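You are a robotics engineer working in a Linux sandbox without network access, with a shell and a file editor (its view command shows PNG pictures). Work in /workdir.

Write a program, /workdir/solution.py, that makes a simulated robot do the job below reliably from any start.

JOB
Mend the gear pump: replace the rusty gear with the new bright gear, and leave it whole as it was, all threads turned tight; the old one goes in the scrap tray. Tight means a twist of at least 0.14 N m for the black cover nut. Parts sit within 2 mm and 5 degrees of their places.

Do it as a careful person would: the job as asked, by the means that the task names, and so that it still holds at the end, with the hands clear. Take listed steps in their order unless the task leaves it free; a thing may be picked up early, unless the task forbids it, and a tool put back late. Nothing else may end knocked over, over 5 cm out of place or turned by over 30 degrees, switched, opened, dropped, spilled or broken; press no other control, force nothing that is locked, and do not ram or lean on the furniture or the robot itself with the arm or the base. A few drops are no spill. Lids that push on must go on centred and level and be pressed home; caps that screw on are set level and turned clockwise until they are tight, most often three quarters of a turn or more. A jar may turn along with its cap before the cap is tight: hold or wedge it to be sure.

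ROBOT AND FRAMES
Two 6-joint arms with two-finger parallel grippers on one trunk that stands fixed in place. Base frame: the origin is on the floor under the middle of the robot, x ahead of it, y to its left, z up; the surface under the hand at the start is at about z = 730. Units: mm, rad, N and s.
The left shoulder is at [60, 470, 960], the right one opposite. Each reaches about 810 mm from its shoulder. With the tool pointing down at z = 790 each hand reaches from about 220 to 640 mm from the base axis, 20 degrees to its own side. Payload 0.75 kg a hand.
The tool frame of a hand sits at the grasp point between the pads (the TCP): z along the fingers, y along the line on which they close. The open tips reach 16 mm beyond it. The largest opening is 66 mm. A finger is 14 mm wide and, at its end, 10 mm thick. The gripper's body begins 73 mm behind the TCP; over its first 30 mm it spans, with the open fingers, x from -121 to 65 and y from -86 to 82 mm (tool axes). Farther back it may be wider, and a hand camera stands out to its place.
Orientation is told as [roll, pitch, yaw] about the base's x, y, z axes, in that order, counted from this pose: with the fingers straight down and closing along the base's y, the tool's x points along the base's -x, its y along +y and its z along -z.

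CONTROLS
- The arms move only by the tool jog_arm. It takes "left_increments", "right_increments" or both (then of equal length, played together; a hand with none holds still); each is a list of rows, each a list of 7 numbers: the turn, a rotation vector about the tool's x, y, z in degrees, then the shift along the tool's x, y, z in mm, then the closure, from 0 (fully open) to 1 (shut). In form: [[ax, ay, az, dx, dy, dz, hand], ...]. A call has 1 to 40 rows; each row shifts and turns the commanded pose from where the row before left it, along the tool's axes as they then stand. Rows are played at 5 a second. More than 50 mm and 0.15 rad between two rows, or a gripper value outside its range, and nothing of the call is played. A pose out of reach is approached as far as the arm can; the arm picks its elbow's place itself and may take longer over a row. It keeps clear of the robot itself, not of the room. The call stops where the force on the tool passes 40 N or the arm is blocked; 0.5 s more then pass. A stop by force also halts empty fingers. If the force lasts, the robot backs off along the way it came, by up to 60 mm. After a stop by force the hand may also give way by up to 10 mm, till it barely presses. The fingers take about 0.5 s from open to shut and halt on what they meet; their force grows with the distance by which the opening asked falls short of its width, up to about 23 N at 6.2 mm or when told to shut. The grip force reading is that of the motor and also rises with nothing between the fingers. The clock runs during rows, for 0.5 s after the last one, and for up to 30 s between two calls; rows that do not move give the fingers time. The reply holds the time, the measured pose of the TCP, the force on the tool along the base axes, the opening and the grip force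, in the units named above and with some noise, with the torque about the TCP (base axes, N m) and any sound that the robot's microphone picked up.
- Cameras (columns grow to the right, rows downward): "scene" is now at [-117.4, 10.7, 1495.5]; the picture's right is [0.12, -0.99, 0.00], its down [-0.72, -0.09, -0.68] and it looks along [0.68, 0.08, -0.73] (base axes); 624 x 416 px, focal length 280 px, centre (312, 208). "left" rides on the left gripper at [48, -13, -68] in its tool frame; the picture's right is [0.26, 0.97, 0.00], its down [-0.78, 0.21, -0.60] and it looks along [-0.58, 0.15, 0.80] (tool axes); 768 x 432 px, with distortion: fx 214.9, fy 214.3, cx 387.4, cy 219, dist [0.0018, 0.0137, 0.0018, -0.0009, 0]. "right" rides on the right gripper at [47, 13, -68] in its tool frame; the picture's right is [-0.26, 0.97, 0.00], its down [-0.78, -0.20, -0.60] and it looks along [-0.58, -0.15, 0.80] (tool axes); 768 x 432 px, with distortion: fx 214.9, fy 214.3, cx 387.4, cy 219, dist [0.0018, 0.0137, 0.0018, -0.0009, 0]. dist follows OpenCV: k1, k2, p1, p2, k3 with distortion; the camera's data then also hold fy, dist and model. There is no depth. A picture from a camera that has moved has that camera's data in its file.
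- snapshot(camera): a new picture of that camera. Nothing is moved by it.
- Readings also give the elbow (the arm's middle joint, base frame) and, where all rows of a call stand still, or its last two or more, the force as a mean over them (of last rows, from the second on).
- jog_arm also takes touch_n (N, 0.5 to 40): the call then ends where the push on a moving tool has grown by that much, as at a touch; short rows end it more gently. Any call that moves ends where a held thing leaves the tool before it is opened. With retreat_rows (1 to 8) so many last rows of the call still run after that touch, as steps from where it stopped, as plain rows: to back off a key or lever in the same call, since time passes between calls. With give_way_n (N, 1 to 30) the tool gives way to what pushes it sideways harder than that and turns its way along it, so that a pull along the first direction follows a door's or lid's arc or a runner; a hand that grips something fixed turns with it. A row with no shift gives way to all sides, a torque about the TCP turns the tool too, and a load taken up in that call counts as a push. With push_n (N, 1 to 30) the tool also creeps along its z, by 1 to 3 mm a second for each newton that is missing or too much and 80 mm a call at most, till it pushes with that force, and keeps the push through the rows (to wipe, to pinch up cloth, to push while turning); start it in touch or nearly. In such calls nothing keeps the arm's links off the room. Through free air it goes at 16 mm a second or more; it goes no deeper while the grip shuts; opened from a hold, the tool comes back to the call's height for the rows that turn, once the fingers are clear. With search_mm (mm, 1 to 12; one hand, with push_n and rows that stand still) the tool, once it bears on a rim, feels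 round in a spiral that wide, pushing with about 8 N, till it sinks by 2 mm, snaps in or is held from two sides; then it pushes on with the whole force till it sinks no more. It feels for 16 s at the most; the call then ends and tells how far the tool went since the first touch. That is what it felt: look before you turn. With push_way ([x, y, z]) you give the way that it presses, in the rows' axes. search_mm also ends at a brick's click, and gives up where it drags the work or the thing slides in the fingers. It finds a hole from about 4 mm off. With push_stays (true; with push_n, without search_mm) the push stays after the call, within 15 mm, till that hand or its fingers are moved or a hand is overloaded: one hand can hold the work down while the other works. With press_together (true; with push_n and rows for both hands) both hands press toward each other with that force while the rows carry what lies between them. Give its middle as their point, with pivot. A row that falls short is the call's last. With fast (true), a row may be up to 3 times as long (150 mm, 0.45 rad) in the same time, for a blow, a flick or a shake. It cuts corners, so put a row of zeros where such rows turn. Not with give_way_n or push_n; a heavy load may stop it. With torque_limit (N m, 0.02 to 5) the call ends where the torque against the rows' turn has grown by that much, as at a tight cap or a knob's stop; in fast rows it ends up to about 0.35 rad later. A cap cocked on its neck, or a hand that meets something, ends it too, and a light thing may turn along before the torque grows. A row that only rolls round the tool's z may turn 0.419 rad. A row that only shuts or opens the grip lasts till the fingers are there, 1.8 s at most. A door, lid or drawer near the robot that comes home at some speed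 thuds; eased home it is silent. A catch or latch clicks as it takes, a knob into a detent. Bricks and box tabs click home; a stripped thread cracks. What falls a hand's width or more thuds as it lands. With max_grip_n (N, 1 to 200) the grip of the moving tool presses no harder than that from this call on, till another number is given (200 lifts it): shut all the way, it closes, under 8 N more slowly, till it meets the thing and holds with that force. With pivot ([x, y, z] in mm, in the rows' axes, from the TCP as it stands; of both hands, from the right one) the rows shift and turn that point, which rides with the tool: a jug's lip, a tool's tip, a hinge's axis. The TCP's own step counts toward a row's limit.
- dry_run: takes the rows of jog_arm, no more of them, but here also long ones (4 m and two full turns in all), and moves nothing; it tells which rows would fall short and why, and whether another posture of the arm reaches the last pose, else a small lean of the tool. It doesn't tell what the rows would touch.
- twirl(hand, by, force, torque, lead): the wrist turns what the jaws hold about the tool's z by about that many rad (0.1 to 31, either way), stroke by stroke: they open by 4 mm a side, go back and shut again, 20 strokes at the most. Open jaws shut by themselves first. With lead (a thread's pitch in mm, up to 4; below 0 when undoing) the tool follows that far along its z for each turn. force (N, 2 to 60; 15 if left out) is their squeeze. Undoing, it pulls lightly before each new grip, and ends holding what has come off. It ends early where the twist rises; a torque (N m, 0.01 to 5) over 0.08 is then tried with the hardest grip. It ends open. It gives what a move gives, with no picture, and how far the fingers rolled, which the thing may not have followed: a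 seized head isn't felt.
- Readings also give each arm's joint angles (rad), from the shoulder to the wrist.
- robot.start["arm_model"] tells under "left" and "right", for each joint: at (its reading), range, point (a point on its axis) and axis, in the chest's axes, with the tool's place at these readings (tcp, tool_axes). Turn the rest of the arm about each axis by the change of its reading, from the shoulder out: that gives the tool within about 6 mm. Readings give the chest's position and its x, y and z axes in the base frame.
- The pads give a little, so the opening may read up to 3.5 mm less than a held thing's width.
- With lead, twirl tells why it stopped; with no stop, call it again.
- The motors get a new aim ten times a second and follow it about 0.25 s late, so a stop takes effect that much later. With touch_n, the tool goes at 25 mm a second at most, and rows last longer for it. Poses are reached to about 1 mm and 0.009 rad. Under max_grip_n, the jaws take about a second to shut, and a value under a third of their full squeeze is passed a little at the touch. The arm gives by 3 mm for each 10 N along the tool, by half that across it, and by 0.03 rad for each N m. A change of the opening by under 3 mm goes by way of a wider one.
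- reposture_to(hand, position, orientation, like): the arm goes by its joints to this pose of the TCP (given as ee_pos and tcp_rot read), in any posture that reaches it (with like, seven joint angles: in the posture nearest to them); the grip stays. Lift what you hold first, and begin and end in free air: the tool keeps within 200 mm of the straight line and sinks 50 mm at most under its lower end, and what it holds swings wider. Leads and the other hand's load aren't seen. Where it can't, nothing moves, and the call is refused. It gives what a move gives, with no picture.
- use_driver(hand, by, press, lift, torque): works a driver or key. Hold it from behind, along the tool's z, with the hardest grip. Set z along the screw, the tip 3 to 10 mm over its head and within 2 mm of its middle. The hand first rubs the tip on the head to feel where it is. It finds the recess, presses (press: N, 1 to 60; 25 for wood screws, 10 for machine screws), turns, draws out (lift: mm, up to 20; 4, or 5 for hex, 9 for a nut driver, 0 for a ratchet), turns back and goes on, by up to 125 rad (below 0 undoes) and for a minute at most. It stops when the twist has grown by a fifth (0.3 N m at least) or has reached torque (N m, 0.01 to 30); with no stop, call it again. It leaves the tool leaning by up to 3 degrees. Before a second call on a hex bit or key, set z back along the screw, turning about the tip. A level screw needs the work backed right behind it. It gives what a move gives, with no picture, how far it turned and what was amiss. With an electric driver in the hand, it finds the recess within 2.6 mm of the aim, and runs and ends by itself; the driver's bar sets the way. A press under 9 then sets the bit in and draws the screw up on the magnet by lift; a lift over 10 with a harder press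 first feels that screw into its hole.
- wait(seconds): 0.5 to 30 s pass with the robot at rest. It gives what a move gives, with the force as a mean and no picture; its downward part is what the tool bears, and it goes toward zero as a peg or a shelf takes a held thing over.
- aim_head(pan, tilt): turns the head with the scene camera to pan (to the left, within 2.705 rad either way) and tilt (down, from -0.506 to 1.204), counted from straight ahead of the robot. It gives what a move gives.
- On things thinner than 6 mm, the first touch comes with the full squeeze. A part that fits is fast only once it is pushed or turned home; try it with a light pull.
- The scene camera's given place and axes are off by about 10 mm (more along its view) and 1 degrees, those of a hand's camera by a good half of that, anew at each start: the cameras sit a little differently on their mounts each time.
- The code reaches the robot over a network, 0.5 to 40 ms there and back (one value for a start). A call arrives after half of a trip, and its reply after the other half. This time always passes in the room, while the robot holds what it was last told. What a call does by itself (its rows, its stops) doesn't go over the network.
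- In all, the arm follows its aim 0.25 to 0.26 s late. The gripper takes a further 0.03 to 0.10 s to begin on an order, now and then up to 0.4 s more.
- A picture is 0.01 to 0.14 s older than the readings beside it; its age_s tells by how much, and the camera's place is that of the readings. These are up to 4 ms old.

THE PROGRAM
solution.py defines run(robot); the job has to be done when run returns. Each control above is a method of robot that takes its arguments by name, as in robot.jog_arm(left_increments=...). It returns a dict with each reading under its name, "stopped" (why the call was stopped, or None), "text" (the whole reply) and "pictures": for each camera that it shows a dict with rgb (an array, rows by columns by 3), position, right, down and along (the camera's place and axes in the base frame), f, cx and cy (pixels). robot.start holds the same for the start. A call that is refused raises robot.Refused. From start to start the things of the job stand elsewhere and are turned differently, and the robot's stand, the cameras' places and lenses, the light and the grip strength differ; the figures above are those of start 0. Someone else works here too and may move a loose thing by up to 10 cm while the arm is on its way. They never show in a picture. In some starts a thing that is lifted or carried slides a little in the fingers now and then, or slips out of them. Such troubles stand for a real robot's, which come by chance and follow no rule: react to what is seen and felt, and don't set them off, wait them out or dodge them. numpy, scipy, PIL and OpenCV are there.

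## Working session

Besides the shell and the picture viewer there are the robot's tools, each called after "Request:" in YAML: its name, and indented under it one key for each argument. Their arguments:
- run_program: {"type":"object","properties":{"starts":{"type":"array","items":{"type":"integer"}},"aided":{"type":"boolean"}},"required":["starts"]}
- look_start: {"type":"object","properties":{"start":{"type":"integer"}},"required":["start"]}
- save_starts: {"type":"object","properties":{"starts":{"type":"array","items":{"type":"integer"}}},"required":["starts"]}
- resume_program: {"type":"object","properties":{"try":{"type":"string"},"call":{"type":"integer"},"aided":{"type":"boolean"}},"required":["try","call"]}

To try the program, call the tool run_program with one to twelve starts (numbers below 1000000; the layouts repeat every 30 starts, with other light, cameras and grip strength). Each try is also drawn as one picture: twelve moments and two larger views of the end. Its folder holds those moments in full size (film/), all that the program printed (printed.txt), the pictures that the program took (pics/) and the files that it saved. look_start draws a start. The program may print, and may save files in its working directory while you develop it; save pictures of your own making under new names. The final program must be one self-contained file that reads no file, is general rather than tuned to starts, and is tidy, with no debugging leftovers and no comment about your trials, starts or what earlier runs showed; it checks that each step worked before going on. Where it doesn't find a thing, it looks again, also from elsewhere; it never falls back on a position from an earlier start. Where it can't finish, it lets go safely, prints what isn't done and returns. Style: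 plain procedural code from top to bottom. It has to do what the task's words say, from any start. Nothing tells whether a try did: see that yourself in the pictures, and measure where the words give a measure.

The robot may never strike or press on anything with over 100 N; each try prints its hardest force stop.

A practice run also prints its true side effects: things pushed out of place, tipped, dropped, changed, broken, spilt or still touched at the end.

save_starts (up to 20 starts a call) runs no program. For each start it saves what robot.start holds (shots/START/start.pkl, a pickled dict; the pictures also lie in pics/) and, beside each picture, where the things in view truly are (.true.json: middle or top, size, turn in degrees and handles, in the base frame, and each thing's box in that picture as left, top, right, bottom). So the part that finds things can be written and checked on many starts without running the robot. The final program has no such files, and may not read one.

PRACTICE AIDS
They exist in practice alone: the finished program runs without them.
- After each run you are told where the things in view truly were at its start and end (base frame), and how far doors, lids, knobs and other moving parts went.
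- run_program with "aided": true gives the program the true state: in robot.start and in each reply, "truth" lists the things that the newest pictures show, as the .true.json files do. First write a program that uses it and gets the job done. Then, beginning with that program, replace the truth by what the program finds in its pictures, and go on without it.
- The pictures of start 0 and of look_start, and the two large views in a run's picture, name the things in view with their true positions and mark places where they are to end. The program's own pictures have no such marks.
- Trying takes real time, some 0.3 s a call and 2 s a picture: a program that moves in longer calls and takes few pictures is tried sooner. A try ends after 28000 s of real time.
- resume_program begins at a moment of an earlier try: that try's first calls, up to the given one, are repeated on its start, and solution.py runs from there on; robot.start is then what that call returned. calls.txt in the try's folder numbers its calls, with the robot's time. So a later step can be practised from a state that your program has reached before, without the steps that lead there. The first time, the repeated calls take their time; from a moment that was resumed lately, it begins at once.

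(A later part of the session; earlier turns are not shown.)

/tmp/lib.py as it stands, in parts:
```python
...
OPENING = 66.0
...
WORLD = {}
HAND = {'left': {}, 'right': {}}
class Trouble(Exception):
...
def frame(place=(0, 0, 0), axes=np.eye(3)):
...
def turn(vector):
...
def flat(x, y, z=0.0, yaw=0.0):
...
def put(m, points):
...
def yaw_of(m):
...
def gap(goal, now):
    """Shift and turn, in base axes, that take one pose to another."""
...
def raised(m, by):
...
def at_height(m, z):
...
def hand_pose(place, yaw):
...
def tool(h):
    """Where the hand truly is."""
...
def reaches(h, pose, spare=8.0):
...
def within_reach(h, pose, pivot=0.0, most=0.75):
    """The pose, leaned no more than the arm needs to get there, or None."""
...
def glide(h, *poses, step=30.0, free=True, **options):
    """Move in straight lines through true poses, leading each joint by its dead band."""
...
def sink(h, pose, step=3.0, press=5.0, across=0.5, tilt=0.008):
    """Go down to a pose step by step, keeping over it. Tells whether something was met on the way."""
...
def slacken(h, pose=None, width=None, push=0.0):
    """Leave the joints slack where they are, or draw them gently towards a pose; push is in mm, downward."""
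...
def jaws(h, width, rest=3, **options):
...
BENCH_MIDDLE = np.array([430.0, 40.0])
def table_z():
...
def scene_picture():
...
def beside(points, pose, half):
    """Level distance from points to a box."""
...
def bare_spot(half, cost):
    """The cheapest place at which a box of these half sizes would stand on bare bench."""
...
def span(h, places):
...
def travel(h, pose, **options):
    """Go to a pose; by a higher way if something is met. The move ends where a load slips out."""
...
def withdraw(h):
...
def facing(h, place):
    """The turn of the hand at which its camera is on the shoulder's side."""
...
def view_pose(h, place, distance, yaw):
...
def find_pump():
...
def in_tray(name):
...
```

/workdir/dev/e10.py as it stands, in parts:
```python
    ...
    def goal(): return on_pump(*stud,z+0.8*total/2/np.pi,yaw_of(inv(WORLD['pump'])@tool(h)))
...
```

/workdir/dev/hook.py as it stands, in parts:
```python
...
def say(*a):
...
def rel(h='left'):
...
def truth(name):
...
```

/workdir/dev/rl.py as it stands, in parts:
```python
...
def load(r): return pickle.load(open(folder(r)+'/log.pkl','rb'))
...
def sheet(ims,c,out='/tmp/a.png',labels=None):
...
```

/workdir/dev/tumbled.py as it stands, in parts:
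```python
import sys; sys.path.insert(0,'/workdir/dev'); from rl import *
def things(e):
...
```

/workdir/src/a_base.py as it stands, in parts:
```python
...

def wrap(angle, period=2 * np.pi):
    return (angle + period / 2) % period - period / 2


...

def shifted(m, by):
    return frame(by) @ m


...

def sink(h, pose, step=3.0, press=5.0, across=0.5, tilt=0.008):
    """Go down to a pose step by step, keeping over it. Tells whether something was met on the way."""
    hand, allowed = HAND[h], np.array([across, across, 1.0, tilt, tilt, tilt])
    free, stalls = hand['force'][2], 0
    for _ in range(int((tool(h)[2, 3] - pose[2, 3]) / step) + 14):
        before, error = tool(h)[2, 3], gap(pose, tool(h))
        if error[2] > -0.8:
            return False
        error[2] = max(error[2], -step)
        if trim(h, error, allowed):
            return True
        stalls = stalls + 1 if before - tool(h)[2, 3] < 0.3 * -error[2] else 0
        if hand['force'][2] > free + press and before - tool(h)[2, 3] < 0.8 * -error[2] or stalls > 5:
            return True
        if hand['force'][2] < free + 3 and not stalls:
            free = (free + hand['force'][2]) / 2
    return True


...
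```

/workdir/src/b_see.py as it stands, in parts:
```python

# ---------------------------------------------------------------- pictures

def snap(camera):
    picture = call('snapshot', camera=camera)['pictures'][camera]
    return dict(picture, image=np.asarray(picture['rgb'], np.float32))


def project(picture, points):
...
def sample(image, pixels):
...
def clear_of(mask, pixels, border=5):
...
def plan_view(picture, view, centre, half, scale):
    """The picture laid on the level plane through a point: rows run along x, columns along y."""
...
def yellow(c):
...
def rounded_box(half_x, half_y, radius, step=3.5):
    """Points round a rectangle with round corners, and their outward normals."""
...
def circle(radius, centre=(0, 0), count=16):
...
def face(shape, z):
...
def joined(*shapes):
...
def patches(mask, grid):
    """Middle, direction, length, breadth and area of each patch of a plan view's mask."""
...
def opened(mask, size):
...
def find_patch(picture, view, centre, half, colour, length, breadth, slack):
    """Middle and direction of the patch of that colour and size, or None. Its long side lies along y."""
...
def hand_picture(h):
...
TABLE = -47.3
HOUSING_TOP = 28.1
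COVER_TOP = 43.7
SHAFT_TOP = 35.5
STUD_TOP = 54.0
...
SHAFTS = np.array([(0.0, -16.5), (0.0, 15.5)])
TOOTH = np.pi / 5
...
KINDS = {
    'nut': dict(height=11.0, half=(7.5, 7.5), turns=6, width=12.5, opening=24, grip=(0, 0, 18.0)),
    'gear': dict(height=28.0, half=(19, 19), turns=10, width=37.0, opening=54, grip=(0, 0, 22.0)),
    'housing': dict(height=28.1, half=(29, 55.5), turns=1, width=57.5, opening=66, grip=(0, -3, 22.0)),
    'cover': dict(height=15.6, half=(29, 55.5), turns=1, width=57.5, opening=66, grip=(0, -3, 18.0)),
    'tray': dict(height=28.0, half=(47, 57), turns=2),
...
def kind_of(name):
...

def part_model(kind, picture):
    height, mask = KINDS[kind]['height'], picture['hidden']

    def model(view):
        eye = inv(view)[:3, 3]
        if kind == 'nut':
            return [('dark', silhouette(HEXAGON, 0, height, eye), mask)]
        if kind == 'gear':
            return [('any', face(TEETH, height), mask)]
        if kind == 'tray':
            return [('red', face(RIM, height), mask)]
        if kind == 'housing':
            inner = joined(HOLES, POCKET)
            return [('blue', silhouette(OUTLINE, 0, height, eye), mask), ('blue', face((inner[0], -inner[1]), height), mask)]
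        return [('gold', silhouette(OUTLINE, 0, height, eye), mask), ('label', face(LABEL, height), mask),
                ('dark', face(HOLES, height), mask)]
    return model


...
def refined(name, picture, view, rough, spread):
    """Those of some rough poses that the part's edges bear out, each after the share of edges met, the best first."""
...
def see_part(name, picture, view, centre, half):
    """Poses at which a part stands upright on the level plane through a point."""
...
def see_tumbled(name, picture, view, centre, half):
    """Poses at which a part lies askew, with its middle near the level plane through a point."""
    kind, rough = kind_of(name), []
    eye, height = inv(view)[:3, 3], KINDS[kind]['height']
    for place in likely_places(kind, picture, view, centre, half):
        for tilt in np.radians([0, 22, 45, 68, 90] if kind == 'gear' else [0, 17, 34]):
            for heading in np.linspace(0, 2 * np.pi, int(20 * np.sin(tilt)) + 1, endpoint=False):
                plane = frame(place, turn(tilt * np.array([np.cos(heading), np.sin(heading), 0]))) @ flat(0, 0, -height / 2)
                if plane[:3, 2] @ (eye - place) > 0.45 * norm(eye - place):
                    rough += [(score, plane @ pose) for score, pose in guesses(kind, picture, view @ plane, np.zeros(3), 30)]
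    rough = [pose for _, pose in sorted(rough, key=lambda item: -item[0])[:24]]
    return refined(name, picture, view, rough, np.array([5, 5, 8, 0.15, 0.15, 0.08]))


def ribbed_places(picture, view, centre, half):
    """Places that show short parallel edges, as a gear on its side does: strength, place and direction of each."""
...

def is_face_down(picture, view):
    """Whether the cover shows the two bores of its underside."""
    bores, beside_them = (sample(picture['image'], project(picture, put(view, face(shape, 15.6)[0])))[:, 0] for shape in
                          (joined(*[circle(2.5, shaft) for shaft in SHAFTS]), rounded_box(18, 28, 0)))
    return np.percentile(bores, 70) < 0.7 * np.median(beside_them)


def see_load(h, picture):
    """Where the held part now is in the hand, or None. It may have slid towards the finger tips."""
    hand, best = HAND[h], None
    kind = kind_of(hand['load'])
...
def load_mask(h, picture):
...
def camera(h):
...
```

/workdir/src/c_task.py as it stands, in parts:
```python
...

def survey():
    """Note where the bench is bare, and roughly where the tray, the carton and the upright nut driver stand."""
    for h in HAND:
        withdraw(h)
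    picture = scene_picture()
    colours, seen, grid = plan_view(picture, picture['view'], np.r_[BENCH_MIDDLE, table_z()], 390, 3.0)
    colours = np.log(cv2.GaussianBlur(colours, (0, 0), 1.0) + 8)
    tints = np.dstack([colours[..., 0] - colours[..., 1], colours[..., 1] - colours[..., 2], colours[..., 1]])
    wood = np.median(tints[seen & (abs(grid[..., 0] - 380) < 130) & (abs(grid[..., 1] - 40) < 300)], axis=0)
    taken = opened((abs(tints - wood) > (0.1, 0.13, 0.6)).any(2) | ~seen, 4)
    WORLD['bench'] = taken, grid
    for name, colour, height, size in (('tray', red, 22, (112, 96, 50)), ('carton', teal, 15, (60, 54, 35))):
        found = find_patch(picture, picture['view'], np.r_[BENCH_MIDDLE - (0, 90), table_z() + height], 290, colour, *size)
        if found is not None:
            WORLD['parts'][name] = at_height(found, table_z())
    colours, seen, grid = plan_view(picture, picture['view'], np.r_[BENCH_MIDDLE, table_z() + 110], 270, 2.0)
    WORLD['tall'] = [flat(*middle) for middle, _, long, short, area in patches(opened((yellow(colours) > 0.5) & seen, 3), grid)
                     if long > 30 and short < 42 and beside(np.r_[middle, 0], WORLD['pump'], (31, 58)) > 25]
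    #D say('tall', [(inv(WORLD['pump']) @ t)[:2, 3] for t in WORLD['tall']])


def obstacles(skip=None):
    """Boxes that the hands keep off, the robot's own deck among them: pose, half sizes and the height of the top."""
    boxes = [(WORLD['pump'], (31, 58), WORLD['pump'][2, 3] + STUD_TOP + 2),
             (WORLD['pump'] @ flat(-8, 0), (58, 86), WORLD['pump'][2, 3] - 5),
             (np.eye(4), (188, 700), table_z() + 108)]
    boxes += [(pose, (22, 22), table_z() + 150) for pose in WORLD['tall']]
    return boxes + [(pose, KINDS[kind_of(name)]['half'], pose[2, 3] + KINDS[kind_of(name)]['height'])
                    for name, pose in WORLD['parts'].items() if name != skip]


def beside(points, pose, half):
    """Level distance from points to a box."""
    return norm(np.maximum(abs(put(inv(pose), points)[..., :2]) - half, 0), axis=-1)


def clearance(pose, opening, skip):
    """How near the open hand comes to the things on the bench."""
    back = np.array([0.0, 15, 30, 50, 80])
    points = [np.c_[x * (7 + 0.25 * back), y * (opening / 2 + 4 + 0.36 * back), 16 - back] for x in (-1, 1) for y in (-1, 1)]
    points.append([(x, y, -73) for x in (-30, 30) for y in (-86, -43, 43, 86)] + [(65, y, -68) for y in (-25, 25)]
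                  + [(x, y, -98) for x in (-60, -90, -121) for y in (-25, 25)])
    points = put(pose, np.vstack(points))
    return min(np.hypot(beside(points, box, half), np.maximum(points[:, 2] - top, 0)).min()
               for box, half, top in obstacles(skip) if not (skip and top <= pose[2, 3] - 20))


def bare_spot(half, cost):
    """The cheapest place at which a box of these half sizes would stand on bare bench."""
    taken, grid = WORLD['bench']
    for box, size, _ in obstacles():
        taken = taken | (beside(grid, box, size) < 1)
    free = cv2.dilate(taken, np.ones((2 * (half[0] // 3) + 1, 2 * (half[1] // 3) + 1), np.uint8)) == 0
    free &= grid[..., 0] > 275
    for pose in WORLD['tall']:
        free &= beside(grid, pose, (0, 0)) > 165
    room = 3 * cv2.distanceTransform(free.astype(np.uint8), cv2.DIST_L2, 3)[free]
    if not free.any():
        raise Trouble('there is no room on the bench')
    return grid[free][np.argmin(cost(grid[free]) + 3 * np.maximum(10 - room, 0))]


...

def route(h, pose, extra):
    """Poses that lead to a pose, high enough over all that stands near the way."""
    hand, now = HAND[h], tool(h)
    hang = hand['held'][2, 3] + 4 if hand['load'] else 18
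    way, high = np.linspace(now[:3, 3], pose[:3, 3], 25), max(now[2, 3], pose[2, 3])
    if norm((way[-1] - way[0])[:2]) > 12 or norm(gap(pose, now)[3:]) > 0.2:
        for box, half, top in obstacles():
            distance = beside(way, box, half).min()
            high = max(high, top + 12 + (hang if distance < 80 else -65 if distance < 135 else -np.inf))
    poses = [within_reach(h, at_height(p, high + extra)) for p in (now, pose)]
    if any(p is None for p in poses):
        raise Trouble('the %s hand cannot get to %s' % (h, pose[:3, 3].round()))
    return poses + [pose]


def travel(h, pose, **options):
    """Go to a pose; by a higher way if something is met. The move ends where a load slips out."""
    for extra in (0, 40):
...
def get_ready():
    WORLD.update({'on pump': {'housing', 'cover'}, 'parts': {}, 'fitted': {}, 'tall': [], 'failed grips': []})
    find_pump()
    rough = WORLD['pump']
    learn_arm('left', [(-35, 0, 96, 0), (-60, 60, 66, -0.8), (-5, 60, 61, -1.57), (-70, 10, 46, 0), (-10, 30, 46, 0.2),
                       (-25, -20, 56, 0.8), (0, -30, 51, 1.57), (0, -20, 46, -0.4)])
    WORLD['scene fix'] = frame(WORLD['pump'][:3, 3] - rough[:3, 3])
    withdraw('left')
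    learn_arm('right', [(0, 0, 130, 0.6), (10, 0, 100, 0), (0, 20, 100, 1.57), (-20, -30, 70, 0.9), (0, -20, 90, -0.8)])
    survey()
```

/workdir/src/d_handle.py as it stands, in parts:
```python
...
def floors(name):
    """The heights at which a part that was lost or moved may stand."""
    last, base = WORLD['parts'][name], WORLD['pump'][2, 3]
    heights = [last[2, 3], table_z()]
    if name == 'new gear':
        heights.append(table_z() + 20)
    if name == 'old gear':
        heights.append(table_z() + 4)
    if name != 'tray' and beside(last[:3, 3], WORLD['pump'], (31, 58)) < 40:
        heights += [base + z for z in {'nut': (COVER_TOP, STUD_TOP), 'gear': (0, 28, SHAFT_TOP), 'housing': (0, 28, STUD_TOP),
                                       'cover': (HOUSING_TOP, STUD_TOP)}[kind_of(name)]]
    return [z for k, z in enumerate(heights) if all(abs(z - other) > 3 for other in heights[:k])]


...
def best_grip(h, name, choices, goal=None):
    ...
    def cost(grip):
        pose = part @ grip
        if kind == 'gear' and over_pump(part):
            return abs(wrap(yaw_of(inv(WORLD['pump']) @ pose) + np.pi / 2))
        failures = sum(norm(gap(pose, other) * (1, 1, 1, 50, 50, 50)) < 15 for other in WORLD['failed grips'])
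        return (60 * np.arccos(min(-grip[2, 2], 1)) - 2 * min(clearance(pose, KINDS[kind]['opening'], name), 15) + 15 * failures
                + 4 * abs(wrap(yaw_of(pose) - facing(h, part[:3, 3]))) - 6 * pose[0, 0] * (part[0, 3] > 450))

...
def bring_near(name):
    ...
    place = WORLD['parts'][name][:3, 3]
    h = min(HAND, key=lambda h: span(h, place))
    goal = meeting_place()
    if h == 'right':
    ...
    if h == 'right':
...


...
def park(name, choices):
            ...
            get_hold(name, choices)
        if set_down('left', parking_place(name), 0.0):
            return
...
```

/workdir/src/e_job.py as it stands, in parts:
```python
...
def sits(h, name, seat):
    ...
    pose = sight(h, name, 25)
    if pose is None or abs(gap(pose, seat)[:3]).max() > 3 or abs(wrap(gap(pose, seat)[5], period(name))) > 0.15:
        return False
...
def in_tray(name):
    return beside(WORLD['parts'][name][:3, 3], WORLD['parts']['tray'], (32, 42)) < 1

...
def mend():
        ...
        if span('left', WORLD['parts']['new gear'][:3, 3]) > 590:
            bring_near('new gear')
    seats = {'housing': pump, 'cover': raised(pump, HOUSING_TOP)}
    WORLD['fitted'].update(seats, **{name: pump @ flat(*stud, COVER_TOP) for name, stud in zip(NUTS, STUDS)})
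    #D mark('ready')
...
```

```bash
cd /workdir && python - <<'E'
import sys; sys.path.insert(0,'/workdir/dev'); from ed import *
sub('a_base',"def wrap(angle","""def tilt_of(m):
    return np.arccos(min(abs(m[2, 2]), 1))


def wrap(angle""")
sub('a_base',"def shifted(m, by):","""def apart(a, b):
    return norm(gap(a, b) * (1, 1, 1, 50, 50, 50))


def shifted(m, by):""")
sub('a_base','''def sink(h, pose, step=3.0, press=5.0, across=0.5, tilt=0.008):
    """Go down to a pose step by step, keeping over it. Tells whether something was met on the way."""''','''def sink(h, pose, step=3.0, press=5.0, across=0.5, tilt=0.008, slant=np.zeros(2)):
    """Go down to a pose step by step, straight or at a slant. Tells whether something was met on the way."""''')
sub('a_base',"""        error[2] = max(error[2], -step)
""","""        error[:3] += np.r_[slant, 1] * max(-error[2] - step, 0)
""")
sub('b_see',"def part_model(","""def middle_of(name, pose):
    return put(pose, (0, 0, KINDS[kind_of(name)]['height'] / 2))


def period(name):
    return 2 * np.pi / KINDS[kind_of(name)]['turns']


def part_model(""")
fun('b_see','is_face_down','''
def is_face_down(picture, view):
    """Whether the cover shows the two bores of its underside; None if their places are hidden."""
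    bores, plain = (project(picture, put(view, face(shape, 15.6)[0]))
                    for shape in (joined(*[circle(2.5, shaft) for shaft in SHAFTS]), rounded_box(18, 28, 0)))
    if not clear_of(picture['hidden'], bores).all():
        return None
    #D say('bores', np.percentile(sample(picture['image'], bores)[:, 0], 70) / np.median(sample(picture['image'], plain)[:, 0]))
    return np.percentile(sample(picture['image'], bores)[:, 0], 70) < 0.7 * np.median(sample(picture['image'], plain)[:, 0])
''')
sub('b_see',"""    return refined(name, picture, view, rough, np.array([5, 5, 8, 0.15, 0.15, 0.08]))""",
"""    found = refined(name, picture, view, rough, np.array([5, 5, 8, 0.15, 0.15, 0.08]))
    return [(share, pose) for share, pose in found if share > (0.78 if kind == 'gear' else 0.66)]""")
fun('c_task','survey','''
def survey():
    """Note where the bench is bare, where the tray and the carton stand, and what the hands have to keep off."""
    for h in HAND:
        withdraw(h)
    picture = scene_picture()
    for name, colour, height, size in (('tray', red, 22, (112, 96, 50)), ('carton', teal, 15, (60, 54, 35))):
        found = find_patch(picture, picture['view'], np.r_[BENCH_MIDDLE - (0, 90), table_z() + height], 290, colour, *size)
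        if found is not None:
            WORLD['parts'][name] = at_height(found, table_z())
    colours, seen, grid = plan_view(picture, picture['view'], np.r_[BENCH_MIDDLE, table_z() + 110], 270, 2.0)
    WORLD['tall'] = [(flat(*middle), (22, 22), table_z() + 150)
                     for middle, _, long, short, _ in patches(opened((yellow(colours) > 0.5) & seen, 3), grid)
                     if long > 30 and short < 42 and beside(np.r_[middle, 0], WORLD['pump'], (31, 58)) > 25]
    colours, seen, grid = plan_view(picture, picture['view'], np.r_[BENCH_MIDDLE, table_z()], 540, 3.0)
    colours = np.log(cv2.GaussianBlur(colours, (0, 0), 1.0) + 8)
    tints = np.dstack([colours[..., 0] - colours[..., 1], colours[..., 1] - colours[..., 2], colours[..., 1]])
    wood = np.median(tints[seen & (abs(grid[..., 0] - 380) < 130) & (abs(grid[..., 1] - 40) < 300)], axis=0)
    taken = opened((abs(tints - wood) > (0.1, 0.13, 0.6)).any(2) | ~seen, 4)
    WORLD['bench'] = taken, grid
    unknown = opened(taken, 9) & (grid[..., 0] < 560)
    for box, half, _ in obstacles():
        unknown &= beside(grid, box, half) > 80
    for row, column, rows, columns, _ in cv2.connectedComponentsWithStats(opened(unknown, 7).T)[2][1:]:
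        low, high = grid[row, column, :2], grid[row + rows - 1, column + columns - 1, :2]
        WORLD['tall'].append((flat(*(low + high) / 2), (high - low) / 2, table_z() + 125))
    #D say('tall', [(t[:2, 3] - WORLD['pump'][:2, 3], half) for t, half, _ in WORLD['tall']])
''')
fun('c_task','obstacles','''
def obstacles(skip=None):
    """Boxes that the hands keep off, the robot's own deck among them: pose, half sizes and the height of the top."""
    pump = WORLD['pump']
    boxes = [(pump, (31, 58), pump[2, 3] + STUD_TOP + 2), (pump @ flat(-44, 0), (14, 36), pump[2, 3] - 8),
             (pump, (50, 86), table_z() + 8), (np.eye(4), (188, 700), table_z() + 108)] + WORLD['tall']
    for name, pose in WORLD['parts'].items():
        kind, middle = KINDS[kind_of(name)], middle_of(name, pose)
        top = middle[2] + kind['height'] / 2 + 0.7 * kind['half'][1] * np.sin(tilt_of(pose))
        if name == 'tray':
            boxes += [(pose, kind['half'], table_z() + 4)] + [(pose @ flat(*way * (43, 53)), (46, 56) - abs(way) * (43, 53), top)
                                                              for way in circle(1, count=4)[1]]
        elif name != skip:
            boxes.append((flat(*middle, yaw_of(pose)), kind['half'], top))
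    return boxes
''')
fun('c_task','clearance','''
def clearance(pose, opening, skip):
    """How near the open hand comes to the things on the bench, or its body to the bench itself."""
    back = np.array([0.0, 10, 20, 35, 50, 80])
    fingers = [np.c_[x * (7 + 0.25 * back), y * (opening / 2 + 4 + 0.36 * back), 16 - back] for x in (-1, 1) for y in (-1, 1)]
    body = put(pose, [(x, y, -73) for x in (-30, 30) for y in (-86, -43, 43, 86)] + [(65, y, -68) for y in (-25, 25)]
               + [(x, y, -98) for x in (-60, -90, -121) for y in (-25, 25)])
    points = np.vstack([put(pose, np.vstack(fingers)), body])
    return min([body[:, 2].min() - table_z() - 5] + [np.hypot(beside(points, box, half), np.maximum(points[:, 2] - top, 0)).min()
                                                     for box, half, top in obstacles(skip) if top > pose[2, 3] - 17])
''')
sub('c_task',"""    free &= grid[..., 0] > 275
    for pose in WORLD['tall']:
        free &= beside(grid, pose, (0, 0)) > 165
""","""    free &= grid[..., 0] > 258
    for box, size, _ in WORLD['tall']:
        free &= beside(grid + (30, 0, 0), box, np.add(size, 95)) > 0
""")
fun('c_task','parking_place','''
def parking_place(h, name):
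    """A bare place for a part, within reach of this hand and of the left one; a gear is put where both hands reach it."""
    kind = kind_of(name)
    half = {'nut': (18, 27), 'gear': (33, 33)}.get(kind, (63, 54))
    if kind == 'gear' or h == 'right':
        return bare_spot(half, lambda places: np.maximum(span('right', places), 504 + 0.1 * span('right', places))
                         + 2 * np.maximum(80 - beside(places, WORLD['pump'], (31, 58)), 0))
    wish = put(WORLD['pump'], {'nut': (-125, 85, 0), 'housing': (-115, 160, 0), 'cover': (-115, 250, 0)}[kind])
    return bare_spot(half, lambda places: norm((places - wish)[:, :2] * (1, 3), axis=1))
''')
fun('c_task','meeting_place','')
sub('c_task',"""    return grid[free][np.argmin(cost(grid[free]) + 3 * np.maximum(10 - room, 0))]""",
"""    places = grid[free]
    return places[np.argmin(cost(places) + 3 * np.maximum(10 - room, 0) + 9 * np.maximum(span('left', places) - 570, 0))]""")
fun('c_task','route','''
def route(h, pose, extra):
    """Poses that lead to a pose, high enough over all that stands near the way."""
    hand, now = HAND[h], tool(h)
    hang = hand['held'][2, 3] + 4 if hand['load'] else 18
    lean = np.sin(max(tilt_of(now), tilt_of(pose)))
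    way, high = np.linspace(now[:3, 3], pose[:3, 3], 25), max(now[2, 3], pose[2, 3])
    if norm((way[-1] - way[0])[:2]) > 12 or norm(gap(pose, now)[3:]) > 0.2:
        for box, half, top in obstacles():
            distance = beside(way, box, half).min()
            if distance < 135 + 60 * lean:
                high = max(high, top + 12 + max(hang + 15 * lean if distance < 80 else -65, 125 * lean - 65))
    poses = [within_reach(h, at_height(p, high + extra)) for p in (now, pose)]
    if any(p is None for p in poses):
        raise Trouble('the %s hand cannot get to %s' % (h, pose[:3, 3].round()))
    return poses + [pose]
''')
sub('c_task',"'failed grips': []}","'failed grips': [], 'face down': False}")
open('/workdir/src/d_handle.py','w').write('''# ---------------------------------------------------------------- finding loose parts

VIEWS = [((0, 0), 75, 0), ((-60, 0), 130, 0), ((0, -50), 120, -1.2), ((0, 50), 120, 1.2), ((50, 0), 120, 0), ((-90, -60), 120, 0.6)]
FLIP = frame((0, 0, 28), turn((np.pi, 0, 0)))    # a gear's frame, from its other face


def over_pump(name, margin=1):
    return beside(middle_of(name, WORLD['parts'][name]), WORLD['pump'], (31, 58)) < margin


def floors(name):
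    """The heights at which a part that was lost or moved may stand."""
    kind, heights = kind_of(name), [WORLD['parts'][name][2, 3], table_z()]
    if kind == 'gear':
        heights += [table_z() + 5, table_z() + 20]
    if name != 'tray' and over_pump(name, 60):
        heights += [WORLD['pump'][2, 3] + z for z in {'nut': (TABLE + 8, COVER_TOP, STUD_TOP), 'gear': (0, 28, SHAFT_TOP),
                                                      'housing': (0, 28, STUD_TOP), 'cover': (HOUSING_TOP, STUD_TOP)}[kind]]
    return [z for k, z in enumerate(heights) if all(abs(z - other) > 3 for other in heights[:k])]


def is_another(name, pose):
    """Whether a pose is that of a like part which is known to stand there."""
    others = [other for key, other in {**WORLD['parts'], **WORLD['fitted']}.items() if key != name and kind_of(key) == kind_of(name)]
    return any(norm((middle_of(name, other) - middle_of(name, pose))[:2]) < KINDS[kind_of(name)]['half'][0] + 3.5 for other in others)


def sight(h, name, half, picture=None):
    """Where a loose part is, within so far of its last known place, by one picture; or None."""
    picture, view, last = picture or hand_picture(h), inv(camera(h)), WORLD['parts'][name]
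    picture['hidden'] |= load_mask(h, picture)
    middle = middle_of(name, last)
    found = [item for floor in ([last[2, 3]] if half < 30 else floors(name))
             for item in see_part(name, picture, view, np.r_[middle[:2], floor], half) if not is_another(name, item[1])]
    if kind_of(name) not in ('nut', 'tray') and not any(share > 0.8 for share, _ in found):
        for z in [middle[2]] if half < 30 else [table_z() + 18] + [WORLD['pump'][2, 3] + 40] * int(over_pump(name, 60)):
            found += [(share - 0.1, pose if tilt_of(pose) > 0.09 else flat(*pose[:3, 3], yaw_of(pose)))
                      for share, pose in see_tumbled(name, picture, view, np.r_[middle[:2], z], half) if not is_another(name, pose)]
    #D say('sight', name, [(round(float(c), 2), (inv(WORLD['pump']) @ p)[:3, 3], round(57.3 * yaw_of(p)), round(57.3 * tilt_of(p))) for c, p in sorted(found, key=lambda item: -item[0])][:2], truth(name))
    if not found:
        return None
    _, pose = max(found, key=lambda item: 100 * item[0] - 0.2 * norm((middle_of(name, item[1]) - middle)[:2])
                  - 2 * abs(wrap(yaw_of(item[1]) - yaw_of(last), period(name))))
    if name == 'cover' and is_face_down(picture, view @ pose) is not None:
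        WORLD['face down'] = is_face_down(picture, view @ pose)
    WORLD['parts'][name] = pose
    return pose


def look_at_ribs(h, name, place, heading):
    """Look along some ribs, from either end, for the face of a gear that lies on its side."""
    last = WORLD['parts'][name]
    for yaw in sorted((heading, heading + np.pi), key=lambda yaw: abs(wrap(yaw - facing(h, place)))):
        middle = flat(*place[:2], table_z() + 19, yaw)
        pose = middle @ hand_pose((-25, 0, 50), 0) @ frame(axes=turn((0, -0.5, 0)))
        if reaches(h, pose) and clearance(pose, OPENING, name) > 5:
            WORLD['parts'][name] = middle @ frame((14, 0, 0), turn((0, -np.pi / 2, 0)))
            travel(h, pose)
            if sight(h, name, 25) is not None:
                return True
    WORLD['parts'][name] = last
    return False


def look_round(h, name, views):
    """Look for a loose part round its last known place, from several sides. Tells whether it was seen."""
    top, ribs = np.r_[middle_of(name, WORLD['parts'][name])[:2], WORLD['parts'][name][2, 3] + KINDS[kind_of(name)]['height']], []
    for by, distance, yaw in views:
        pose = view_pose(h, np.r_[max(top[0] + by[0], 215), top[1] + by[1], top[2]], distance, yaw)
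        if pose is not None:
            while clearance(pose, OPENING, name) < 10:
                pose = raised(pose, 15)
            travel(h, within_reach(h, pose), width=None if HAND[h]['load'] else OPENING)
            picture = hand_picture(h)
            if sight(h, name, 130, picture) is not None:
                return True
            if kind_of(name) == 'gear':
                ribs += ribbed_places(picture, inv(camera(h)), np.r_[top[:2], table_z() + 28], 200)
    ribs = sorted((rib for rib in ribs if rib[0] > 0.35), key=lambda rib: -rib[0])
    ribs = [rib for k, rib in enumerate(ribs) if all(norm(rib[1] - other[1]) > 15 for other in ribs[:k])]
    return any(look_at_ribs(h, name, place, heading) for _, place, heading in ribs[:3])


def nearer_hand(place):
    return 'left' if span('left', place) < max(span('right', place), 590) else 'right'


def change_to(h):
    """Take the other hand out of this one's way."""
    withdraw('right' if h == 'left' else 'left')


def search_bench(name):
    last = WORLD['parts'][name][:3, 3]
    places = [np.array([x, WORLD['pump'][1, 3] + y, table_z()]) for x in (300, 490) for y in (220, 50, -120, -290)]
    for place in sorted(places, key=lambda place: norm(place - last)):
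        WORLD['parts'][name] = frame(place)
        change_to(nearer_hand(place))
        if look_round(nearer_hand(place), name, VIEWS[1:4]):
            return
    raise Trouble('the %s is not to be seen' % name)


# ---------------------------------------------------------------- picking up and setting down

def grips(name, phase=0.0, leans=(0,)):
    """The poses of the hand, in a part's frame, at which it can hold the part."""
    kind, pivot = KINDS[kind_of(name)], np.array([0, 0, 8.0 * (kind_of(name) == 'gear')])
    yaws = phase + np.arange(kind['turns']) * period(name) - np.pi / 2 * (kind['turns'] == 1)
    return [hand_pose(kind['grip'] - pivot, yaw) @ frame(axes=turn((0, -lean, 0))) @ frame(-pivot) for lean in leans for yaw in yaws]


def all_grips(name):
    """Grips that only have to do for moving a part, however it lies."""
    kind, leans = kind_of(name), np.arange(6) * 0.12
    if kind != 'gear':
        return grips(name, 0, leans) + grips(name, np.pi, leans) * (kind != 'nut')
    if tilt_of(WORLD['parts'][name]) < 0.1:
        return grips(name, TOOTH / 2, leans)
    askew = [grip for phase in (0, TOOTH / 2) for grip in grips(name, phase, (0, -0.3, -0.6, -0.8, -1.0, -1.2, -1.5))]
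    return askew + [FLIP @ grip for grip in askew]


def best_grip(h, name, choices, goal):
    """Of these grips the one with most room round it that the arm reaches, also at a goal. Without a goal it must have room."""
    part, kind, rated = WORLD['parts'][name], kind_of(name), []
    for grip in choices:
        pose = part @ grip
        failures = sum(apart(pose, other) < 15 for other in WORLD['failed grips'])
        if pose[2, 2] > -0.65 or abs(pose[2, 1]) > (0.33 if kind == 'gear' else 0.6) or goal is None and failures > 2:
            continue
        room, leans = clearance(pose, KINDS[kind]['opening'], name), np.array([tilt_of(pose), tilt_of(grip)])
        cost = 30 * leans.sum() + 20 * leans @ leans + 60 * abs(pose[2, 1]) + 15 * failures
        if kind != 'nut' and over_pump(name):
            rated.append((cost + 30 * abs(wrap(yaw_of(inv(WORLD['pump']) @ pose) + np.pi / 2)), grip))
        elif room > 1 or goal is not None or over_pump(name):
            rated.append((cost - 2 * min(room, 15) + 40 * (room < 1) + 4 * abs(wrap(yaw_of(pose) - facing(h, part[:3, 3])))
                          - 6 * pose[0, 0] * (part[0, 3] > 450), grip))
    places = [part]
    if goal is not None and tilt_of(part) < 0.1:
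        places.append(flat(*goal, yaw_of(part) + facing(h, goal) - facing(h, part[:3, 3])))
    for _, grip in sorted(rated, key=lambda item: item[0]):
        if all(reaches(h, raised(place @ grip, up)) for place in places for up in (0, 45)):
            return grip
    return None


def rise(h, by, step=12.0):
    glide(h, within_reach(h, raised(tool(h), by)), step=step, free=False)


def open_and_rise(h):
    jaws(h, KINDS[kind_of(HAND[h]['load'])]['opening'])
    HAND[h]['load'] = None
    rise(h, 45)


def let_go(h):
    slacken(h)
    part = tool(h) @ HAND[h]['held']
    open_and_rise(h)
    return part


def holding(h):
    """Check by feel and by sight that the part is still in the hand, and note how it sits there."""
    hand = HAND[h]
    if hand['load'] and abs(hand['width'] - KINDS[kind_of(hand['load'])]['width']) > 3.5:
        #D hand_picture(h); say('LOST', hand['load'], rel(h), truth(hand['load']))
        WORLD['parts'][hand['load']] = flat(*tool(h)[:2, 3], table_z(), yaw_of(tool(h) @ hand['held']))
        open_and_rise(h)
    if hand['load']:
        held = see_load(h, hand_picture(h))
        hand['held'] = hand['held'] if held is None else held
    return hand['load'] is not None


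def take(h, name, part):
    """Note that the jaws hold a part that stands at this pose."""
    held = inv(tool(h)) @ part
    HAND[h].update(load=name, held=shifted(held, (0, -middle_of(name, held)[1], 0)))
    WORLD['parts'].pop(name, None)


def close_in(h, name, choices, goal):
    """Bring the open jaws round a loose part. Gives None if this arm has no grip on it, else whether they are there."""
    kind = KINDS[kind_of(name)]
    if tilt_of(WORLD['parts'][name]) < 0.1 and not look_round(h, name, VIEWS):
        search_bench(name)
        return False
    part, grip = WORLD['parts'][name], best_grip(h, name, choices, goal)
    if grip is None:
        return None
    planned = part @ grip
    slant = -planned[2, 1] * planned[:2, 1] / (1 - planned[2, 1] ** 2)
    top = max(middle_of(name, part)[2] + kind['height'] / 2, (WORLD['pump'][2, 3] + STUD_TOP - 10) * over_pump(name))
    travel(h, shifted(planned, np.r_[slant, 1] * (top + 30 - planned[2, 3])), width=kind['opening'], step=20)
    near = sight(h, name, 25)
    if near is None:
        WORLD['parts'][name] = flat(*middle_of(name, part)[:2], table_z())
        return False
    pose = min((near @ other for other in choices), key=lambda other: apart(other, planned))
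    if norm(gap(pose, planned)[:2]) > 8 or apart(pose, planned) > 25:
        return False
    sink(h, pose, across=0.7, slant=slant)
    #D say('at grip', name, gap(pose, tool(h)) * U, rel(h))
    slacken(h)
    if gap(pose, tool(h))[2] > -min(0.4 * kind['height'], 7):
        return True
    WORLD['failed grips'].append(pose)
    rise(h, 45)
    return False


def pick_up(h, name, choices, goal=None):
    """Try to take a loose part. Gives None if this arm has no grip on it, else whether the hand has it."""
    kind, there = KINDS[kind_of(name)], close_in(h, name, choices, goal)
    if not there:
        return there
    if abs(jaws(h, 0) - kind['width']) > 2:
        WORLD['failed grips'].append(tool(h))
        jaws(h, kind['opening'])
        rise(h, 45)
        return False
    part = WORLD['parts'][name]
    lift = 15 + max(WORLD['pump'][2, 3] + STUD_TOP - part[2, 3], 0) * over_pump(name)
    take(h, name, part)
    if holding(h):
        rise(h, lift, step=5.0)
    return holding(h)


def bringing(h, spot, yaw):
    """The pose of the hand, turned so, at which its load stands at a spot, as upright as the arm can hold it; or None."""
    held = HAND[h]['held']
    pose = flat(*spot, yaw - yaw_of(inv(held))) @ inv(held)
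    if tilt_of(pose) > 0.65:
        axis = np.cross(pose[:3, 2], (0, 0, -1))
        pose = raised(frame(pose[:3, 3], turn(axis / norm(axis) * (tilt_of(pose) - 0.65)) @ pose[:3, :3]), 10)
    return within_reach(h, pose, held[2, 3])


def best_yaw(h, spot):
    """The turn of the hand at which it has room to stand its load at a spot; slabs are laid side by side."""
    name, held = HAND[h]['load'], HAND[h]['held']
    wish, weight = {'gear': (facing(h, spot), 3), 'nut': (0, 10)}.get(kind_of(name), (yaw_of(inv(held)) + np.pi / 2, 40))

    def cost(by):
        pose = bringing(h, spot, wish + by)
        if pose is None:
            return np.inf
        return weight * abs(by) + 60 * tilt_of(pose @ held) - 2 * min(clearance(pose, KINDS[kind_of(name)]['opening'], None), 10)

    return wish + min(np.arange(-10, 11) * 0.3, key=cost)


def set_down(h, choose=parking_place):
    """Stand the held part at a place chosen so, or at another if something is in the way. Gives False if it slipped out."""
    name = HAND[h]['load']
    for _ in range(4):
        spot = choose(h, name)
        if not HAND[h]['load']:
            return False
        yaw = best_yaw(h, spot)
        travel(h, bringing(h, spot + (0, 0, 25), yaw))
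        if not holding(h):
            return False
        sink(h, bringing(h, spot - (0, 0, 30), yaw), across=1.0, press=4.0)
        if not holding(h):
            return False
        part = tool(h) @ HAND[h]['held']
        #D say('set down', name, part[:3, 3] - spot, 57.3 * tilt_of(part), rel(h))
        if part[2, 3] - spot[2] < 9 + KINDS[kind_of(name)]['half'][1] * np.sin(tilt_of(part)):
            let_go(h)
            WORLD['parts'][name] = flat(*part[:2, 3], spot[2], yaw_of(part))
            return True
        taken, grid = WORLD['bench']
        taken[norm((grid - spot)[..., :2], axis=-1) < 15] = 1
        rise(h, 25)
    raise Trouble('there is no place to set the %s down' % name)


def bring_near(name):
    """Move a part that the left hand cannot take upright to a place where it can."""
    for h in sorted(HAND, key=lambda h: span(h, WORLD['parts'][name][:3, 3])):
        change_to(h)
        got = pick_up(h, name, all_grips(name), parking_place(h, name))
        if got:
            set_down(h)
        if got is not None:
            return


def get_hold(name, choices):
    """Take a part with the left hand, wherever it has got to."""
    for _ in range(10):
        got = None
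        if over_pump(name) or span('left', WORLD['parts'][name][:3, 3]) < 590:
            change_to('left')
            got = pick_up('left', name, choices)
        if got:
            return
        if got is None:
            bring_near(name)
    raise Trouble('the %s could not be picked up' % name)


def park(name, choices):
    for _ in range(5):
        if not HAND['left']['load']:
            get_hold(name, choices)
        if set_down('left'):
            return
    raise Trouble('the %s could not be put aside' % name)


''')
fun('e_job','scrap','''
def tray_place(h, name):
    if not look_round(h, 'tray', VIEWS):
        raise Trouble('the tray for the %s is not to be seen' % name)
    return np.r_[WORLD['parts']['tray'][:2, 3], table_z() + 4]


def scrap(name, choices):
    """Stand a gear in the tray; by way of the right hand if the tray is too far for the left."""
    for _ in range(6):
        h = 'left'
        get_hold(name, choices)
        if span(h, WORLD['parts']['tray'][:3, 3]) > 660:
            set_down(h)
            h = 'right'
            change_to(h)
            if not any(pick_up(h, name, all_grips(name), WORLD['parts']['tray'][:3, 3]) for _ in range(3)):
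                continue
        if set_down(h, tray_place) and look_round(h, name, VIEWS) and in_tray(name):
            #D say('scrapped', truth(name), truth('tray'))
            return
    raise Trouble('the old gear does not get into the tray')
''')
sub('e_job',"return beside(WORLD['parts'][name][:3, 3], WORLD","return beside(middle_of(name, WORLD['parts'][name]), WORLD")
sub('e_job',"if pose is None or abs(gap(pose, seat)[:3]).max() > 3 or abs","if pose is None or abs(gap(pose, seat)[:3]).max() > 3 or tilt_of(pose) > 0.05 or abs")
sub('e_job',"""            bring_near('new gear')
""","""            bring_near('new gear')
    change_to('left')
""")
E
cat > dev/plan30.py <<'E'
import sys; sys.path.insert(0,'/workdir/dev'); from rl import *
S=lib(); S.truth=lambda n:''; S.say=lambda *a:None
e=[e for e in load('021_start1') if e['name']=='snapshot'][5]; pic(S,e)
S.withdraw=lambda h:None; S.glide=lambda *a,**k:None; ims=[]
for s in range(30):
    st=pickle.load(open(f'/workdir/shots/{s}/start.pkl','rb')); p=st['pictures']['scene']
    S.snap=lambda c:dict(p,image=np.asarray(p['rgb'],np.float32))
    S.WORLD.clear(); S.WORLD.update({'on pump': {'housing', 'cover'}, 'parts': {}, 'fitted': {}, 'tall': []})
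    S.find_pump(); S.WORLD['pump']=S.flat(*S.WORLD['pump'][:3,3]); S.survey(); P=S.inv(S.WORLD['pump']); out=[]
    for n in ['new gear']+S.NUTS+['cover','housing','old gear']:
        try: x=S.parking_place('left',n)
        except S.Trouble: out.append(None); continue
        S.WORLD['parts'][n]=S.flat(*x,np.pi/2*(n in('cover','housing'))); out.append(S.put(P,x)[:2].round().astype(int).tolist())
    print(s,out)
    if len(sys.argv)>1 and str(s) in sys.argv[1:]:
        q=S.scene_picture(); c,_,g=S.plan_view(q,q['view'],np.r_[400,40,730],540,2.); c=c[...,::-1].astype(np.uint8).copy()
        for b,h,t in S.obstacles():
            u=(S.put(b,np.array([(1,1,0),(1,-1,0),(-1,-1,0),(-1,1,0)])*np.r_[h,0])[:,:2]-g[0,0,:2])/2
            cv2.polylines(c,[u[:,::-1].astype(np.int32)],True,(0,255,0))
        ims.append(c[130:420][::-1,::-1])
if ims: sheet(ims,2)
E
python dev/plan30.py 0 4 9 16 25 2
```

```text
0 [[-156, -80], [-126, 85], [-90, 85], [-162, 85], [-114, 250], [-114, 160], [-156, -17]]
1 [[-148, 43], [-100, 85], [-127, 91], [-154, 91], [-115, 250], [-115, 160], [-154, -158]]
2 [[-142, -112], [-124, 86], [-88, 86], [-151, 86], [-115, 251], [-115, 158], [-142, -49]]
3 [[-195, -218], [-126, 85], [-90, 85], [-162, 85], [-114, 250], [-114, 160], [-195, -155]]
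4 [[-210, -181], [-126, 86], [-90, 86], [-162, 86], [-114, 251], [-114, 158], [-147, -151]]
5 [[-149, -96], [-125, 84], [-89, 84], [-155, 84], [-116, 249], [-116, 159], [-149, -33]]
6 [[-153, -89], [-126, 85], [-90, 85], [-159, 85], [-114, 250], [-114, 160], [-153, -26]]
7 [[-149, -38], [-125, 85], [-89, 85], [-155, 85], [-116, 250], [-116, 160], [-149, 25]]
8 [[-143, -94], [-125, 86], [-89, 86], [-152, 86], [-116, 251], [-116, 158], [-143, -31]]
9 [[-206, -21], [-125, 84], [-161, 84], [-89, 84], [-116, 249], [-116, 159], [-143, -21]]
10 [[-153, -36], [-126, 84], [-90, 84], [-156, 84], [-114, 249], [-114, 159], [-99, -51]]
11 [[-141, -31], [-126, 86], [-90, 86], [-126, 50], [-111, 251], [-111, 158], [-12, 284]]
12 [[-178, -201], [-124, 84], [-160, 84], [-91, 84], [-115, 249], [-115, 159], [-175, -120]]
13 [[-152, 13], [-125, 85], [-161, 85], [-89, 85], [-116, 250], [-116, 160], [-98, 4]]
14 [[-152, -14], [-125, 85], [-89, 85], [-155, 85], [-116, 250], [-116, 160], [-161, 40]]
15 [[-139, -52], [-124, 86], [-88, 86], [-124, 50], [-115, 251], [-115, 158], [-145, 5]]
16 [[-147, -35], [-126, 85], [-90, 85], [-153, 85], [-114, 250], [-114, 160], [-147, 28]]
17 [[-141, 4], [-126, 85], [-90, 85], [-126, 121], [-114, 250], [6, 277], [-150, -203]]
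18 [[-152, -64], [-125, 86], [-161, 86], [-89, 86], [-116, 251], [-116, 158], [-155, -1]]
19 [[-154, -138], [-124, 84], [-160, 84], [-91, 84], [-115, 249], [-115, 159], [-154, -75]]
20 [[-130, -20], [-124, 85], [-94, 85], [-124, 49], [-115, 250], [-115, 160], [-16, 280]]
21 [[-147, -109], [-126, 86], [-90, 86], [-156, 86], [-114, 251], [-114, 158], [-147, -46]]
22 [[-146, 12], [-125, 84], [-89, 84], [-155, 84], [-113, 249], [-116, 159], [-92, 3]]
23 [[-146, -106], [-125, 86], [-161, 86], [-89, 86], [-116, 251], [-116, 158], [-149, -43]]
24 [[-155, -78], [-125, 84], [-161, 84], [-89, 84], [-116, 249], [-116, 159], [-152, -15]]
25 [[-201, -176], [-126, 85], [-90, 85], [-162, 85], [-114, 250], [-114, 160], [-147, -161]]
26 [[-148, -123], [-124, 84], [-88, 84], [-154, 84], [-115, 249], [-115, 159], [-148, -60]]
27 [[-151, -49], [-124, 86], [-157, 86], [-88, 86], [-115, 251], [-115, 158], [-151, 14]]
28 [[-157, -95], [-124, 85], [-160, 85], [-88, 85], [-115, 250], [-115, 160], [-160, -32]]
29 [[-160, -53], [-124, 85], [-160, 85], [-88, 85], [-115, 250], [-115, 160], [-43, -128]]
```

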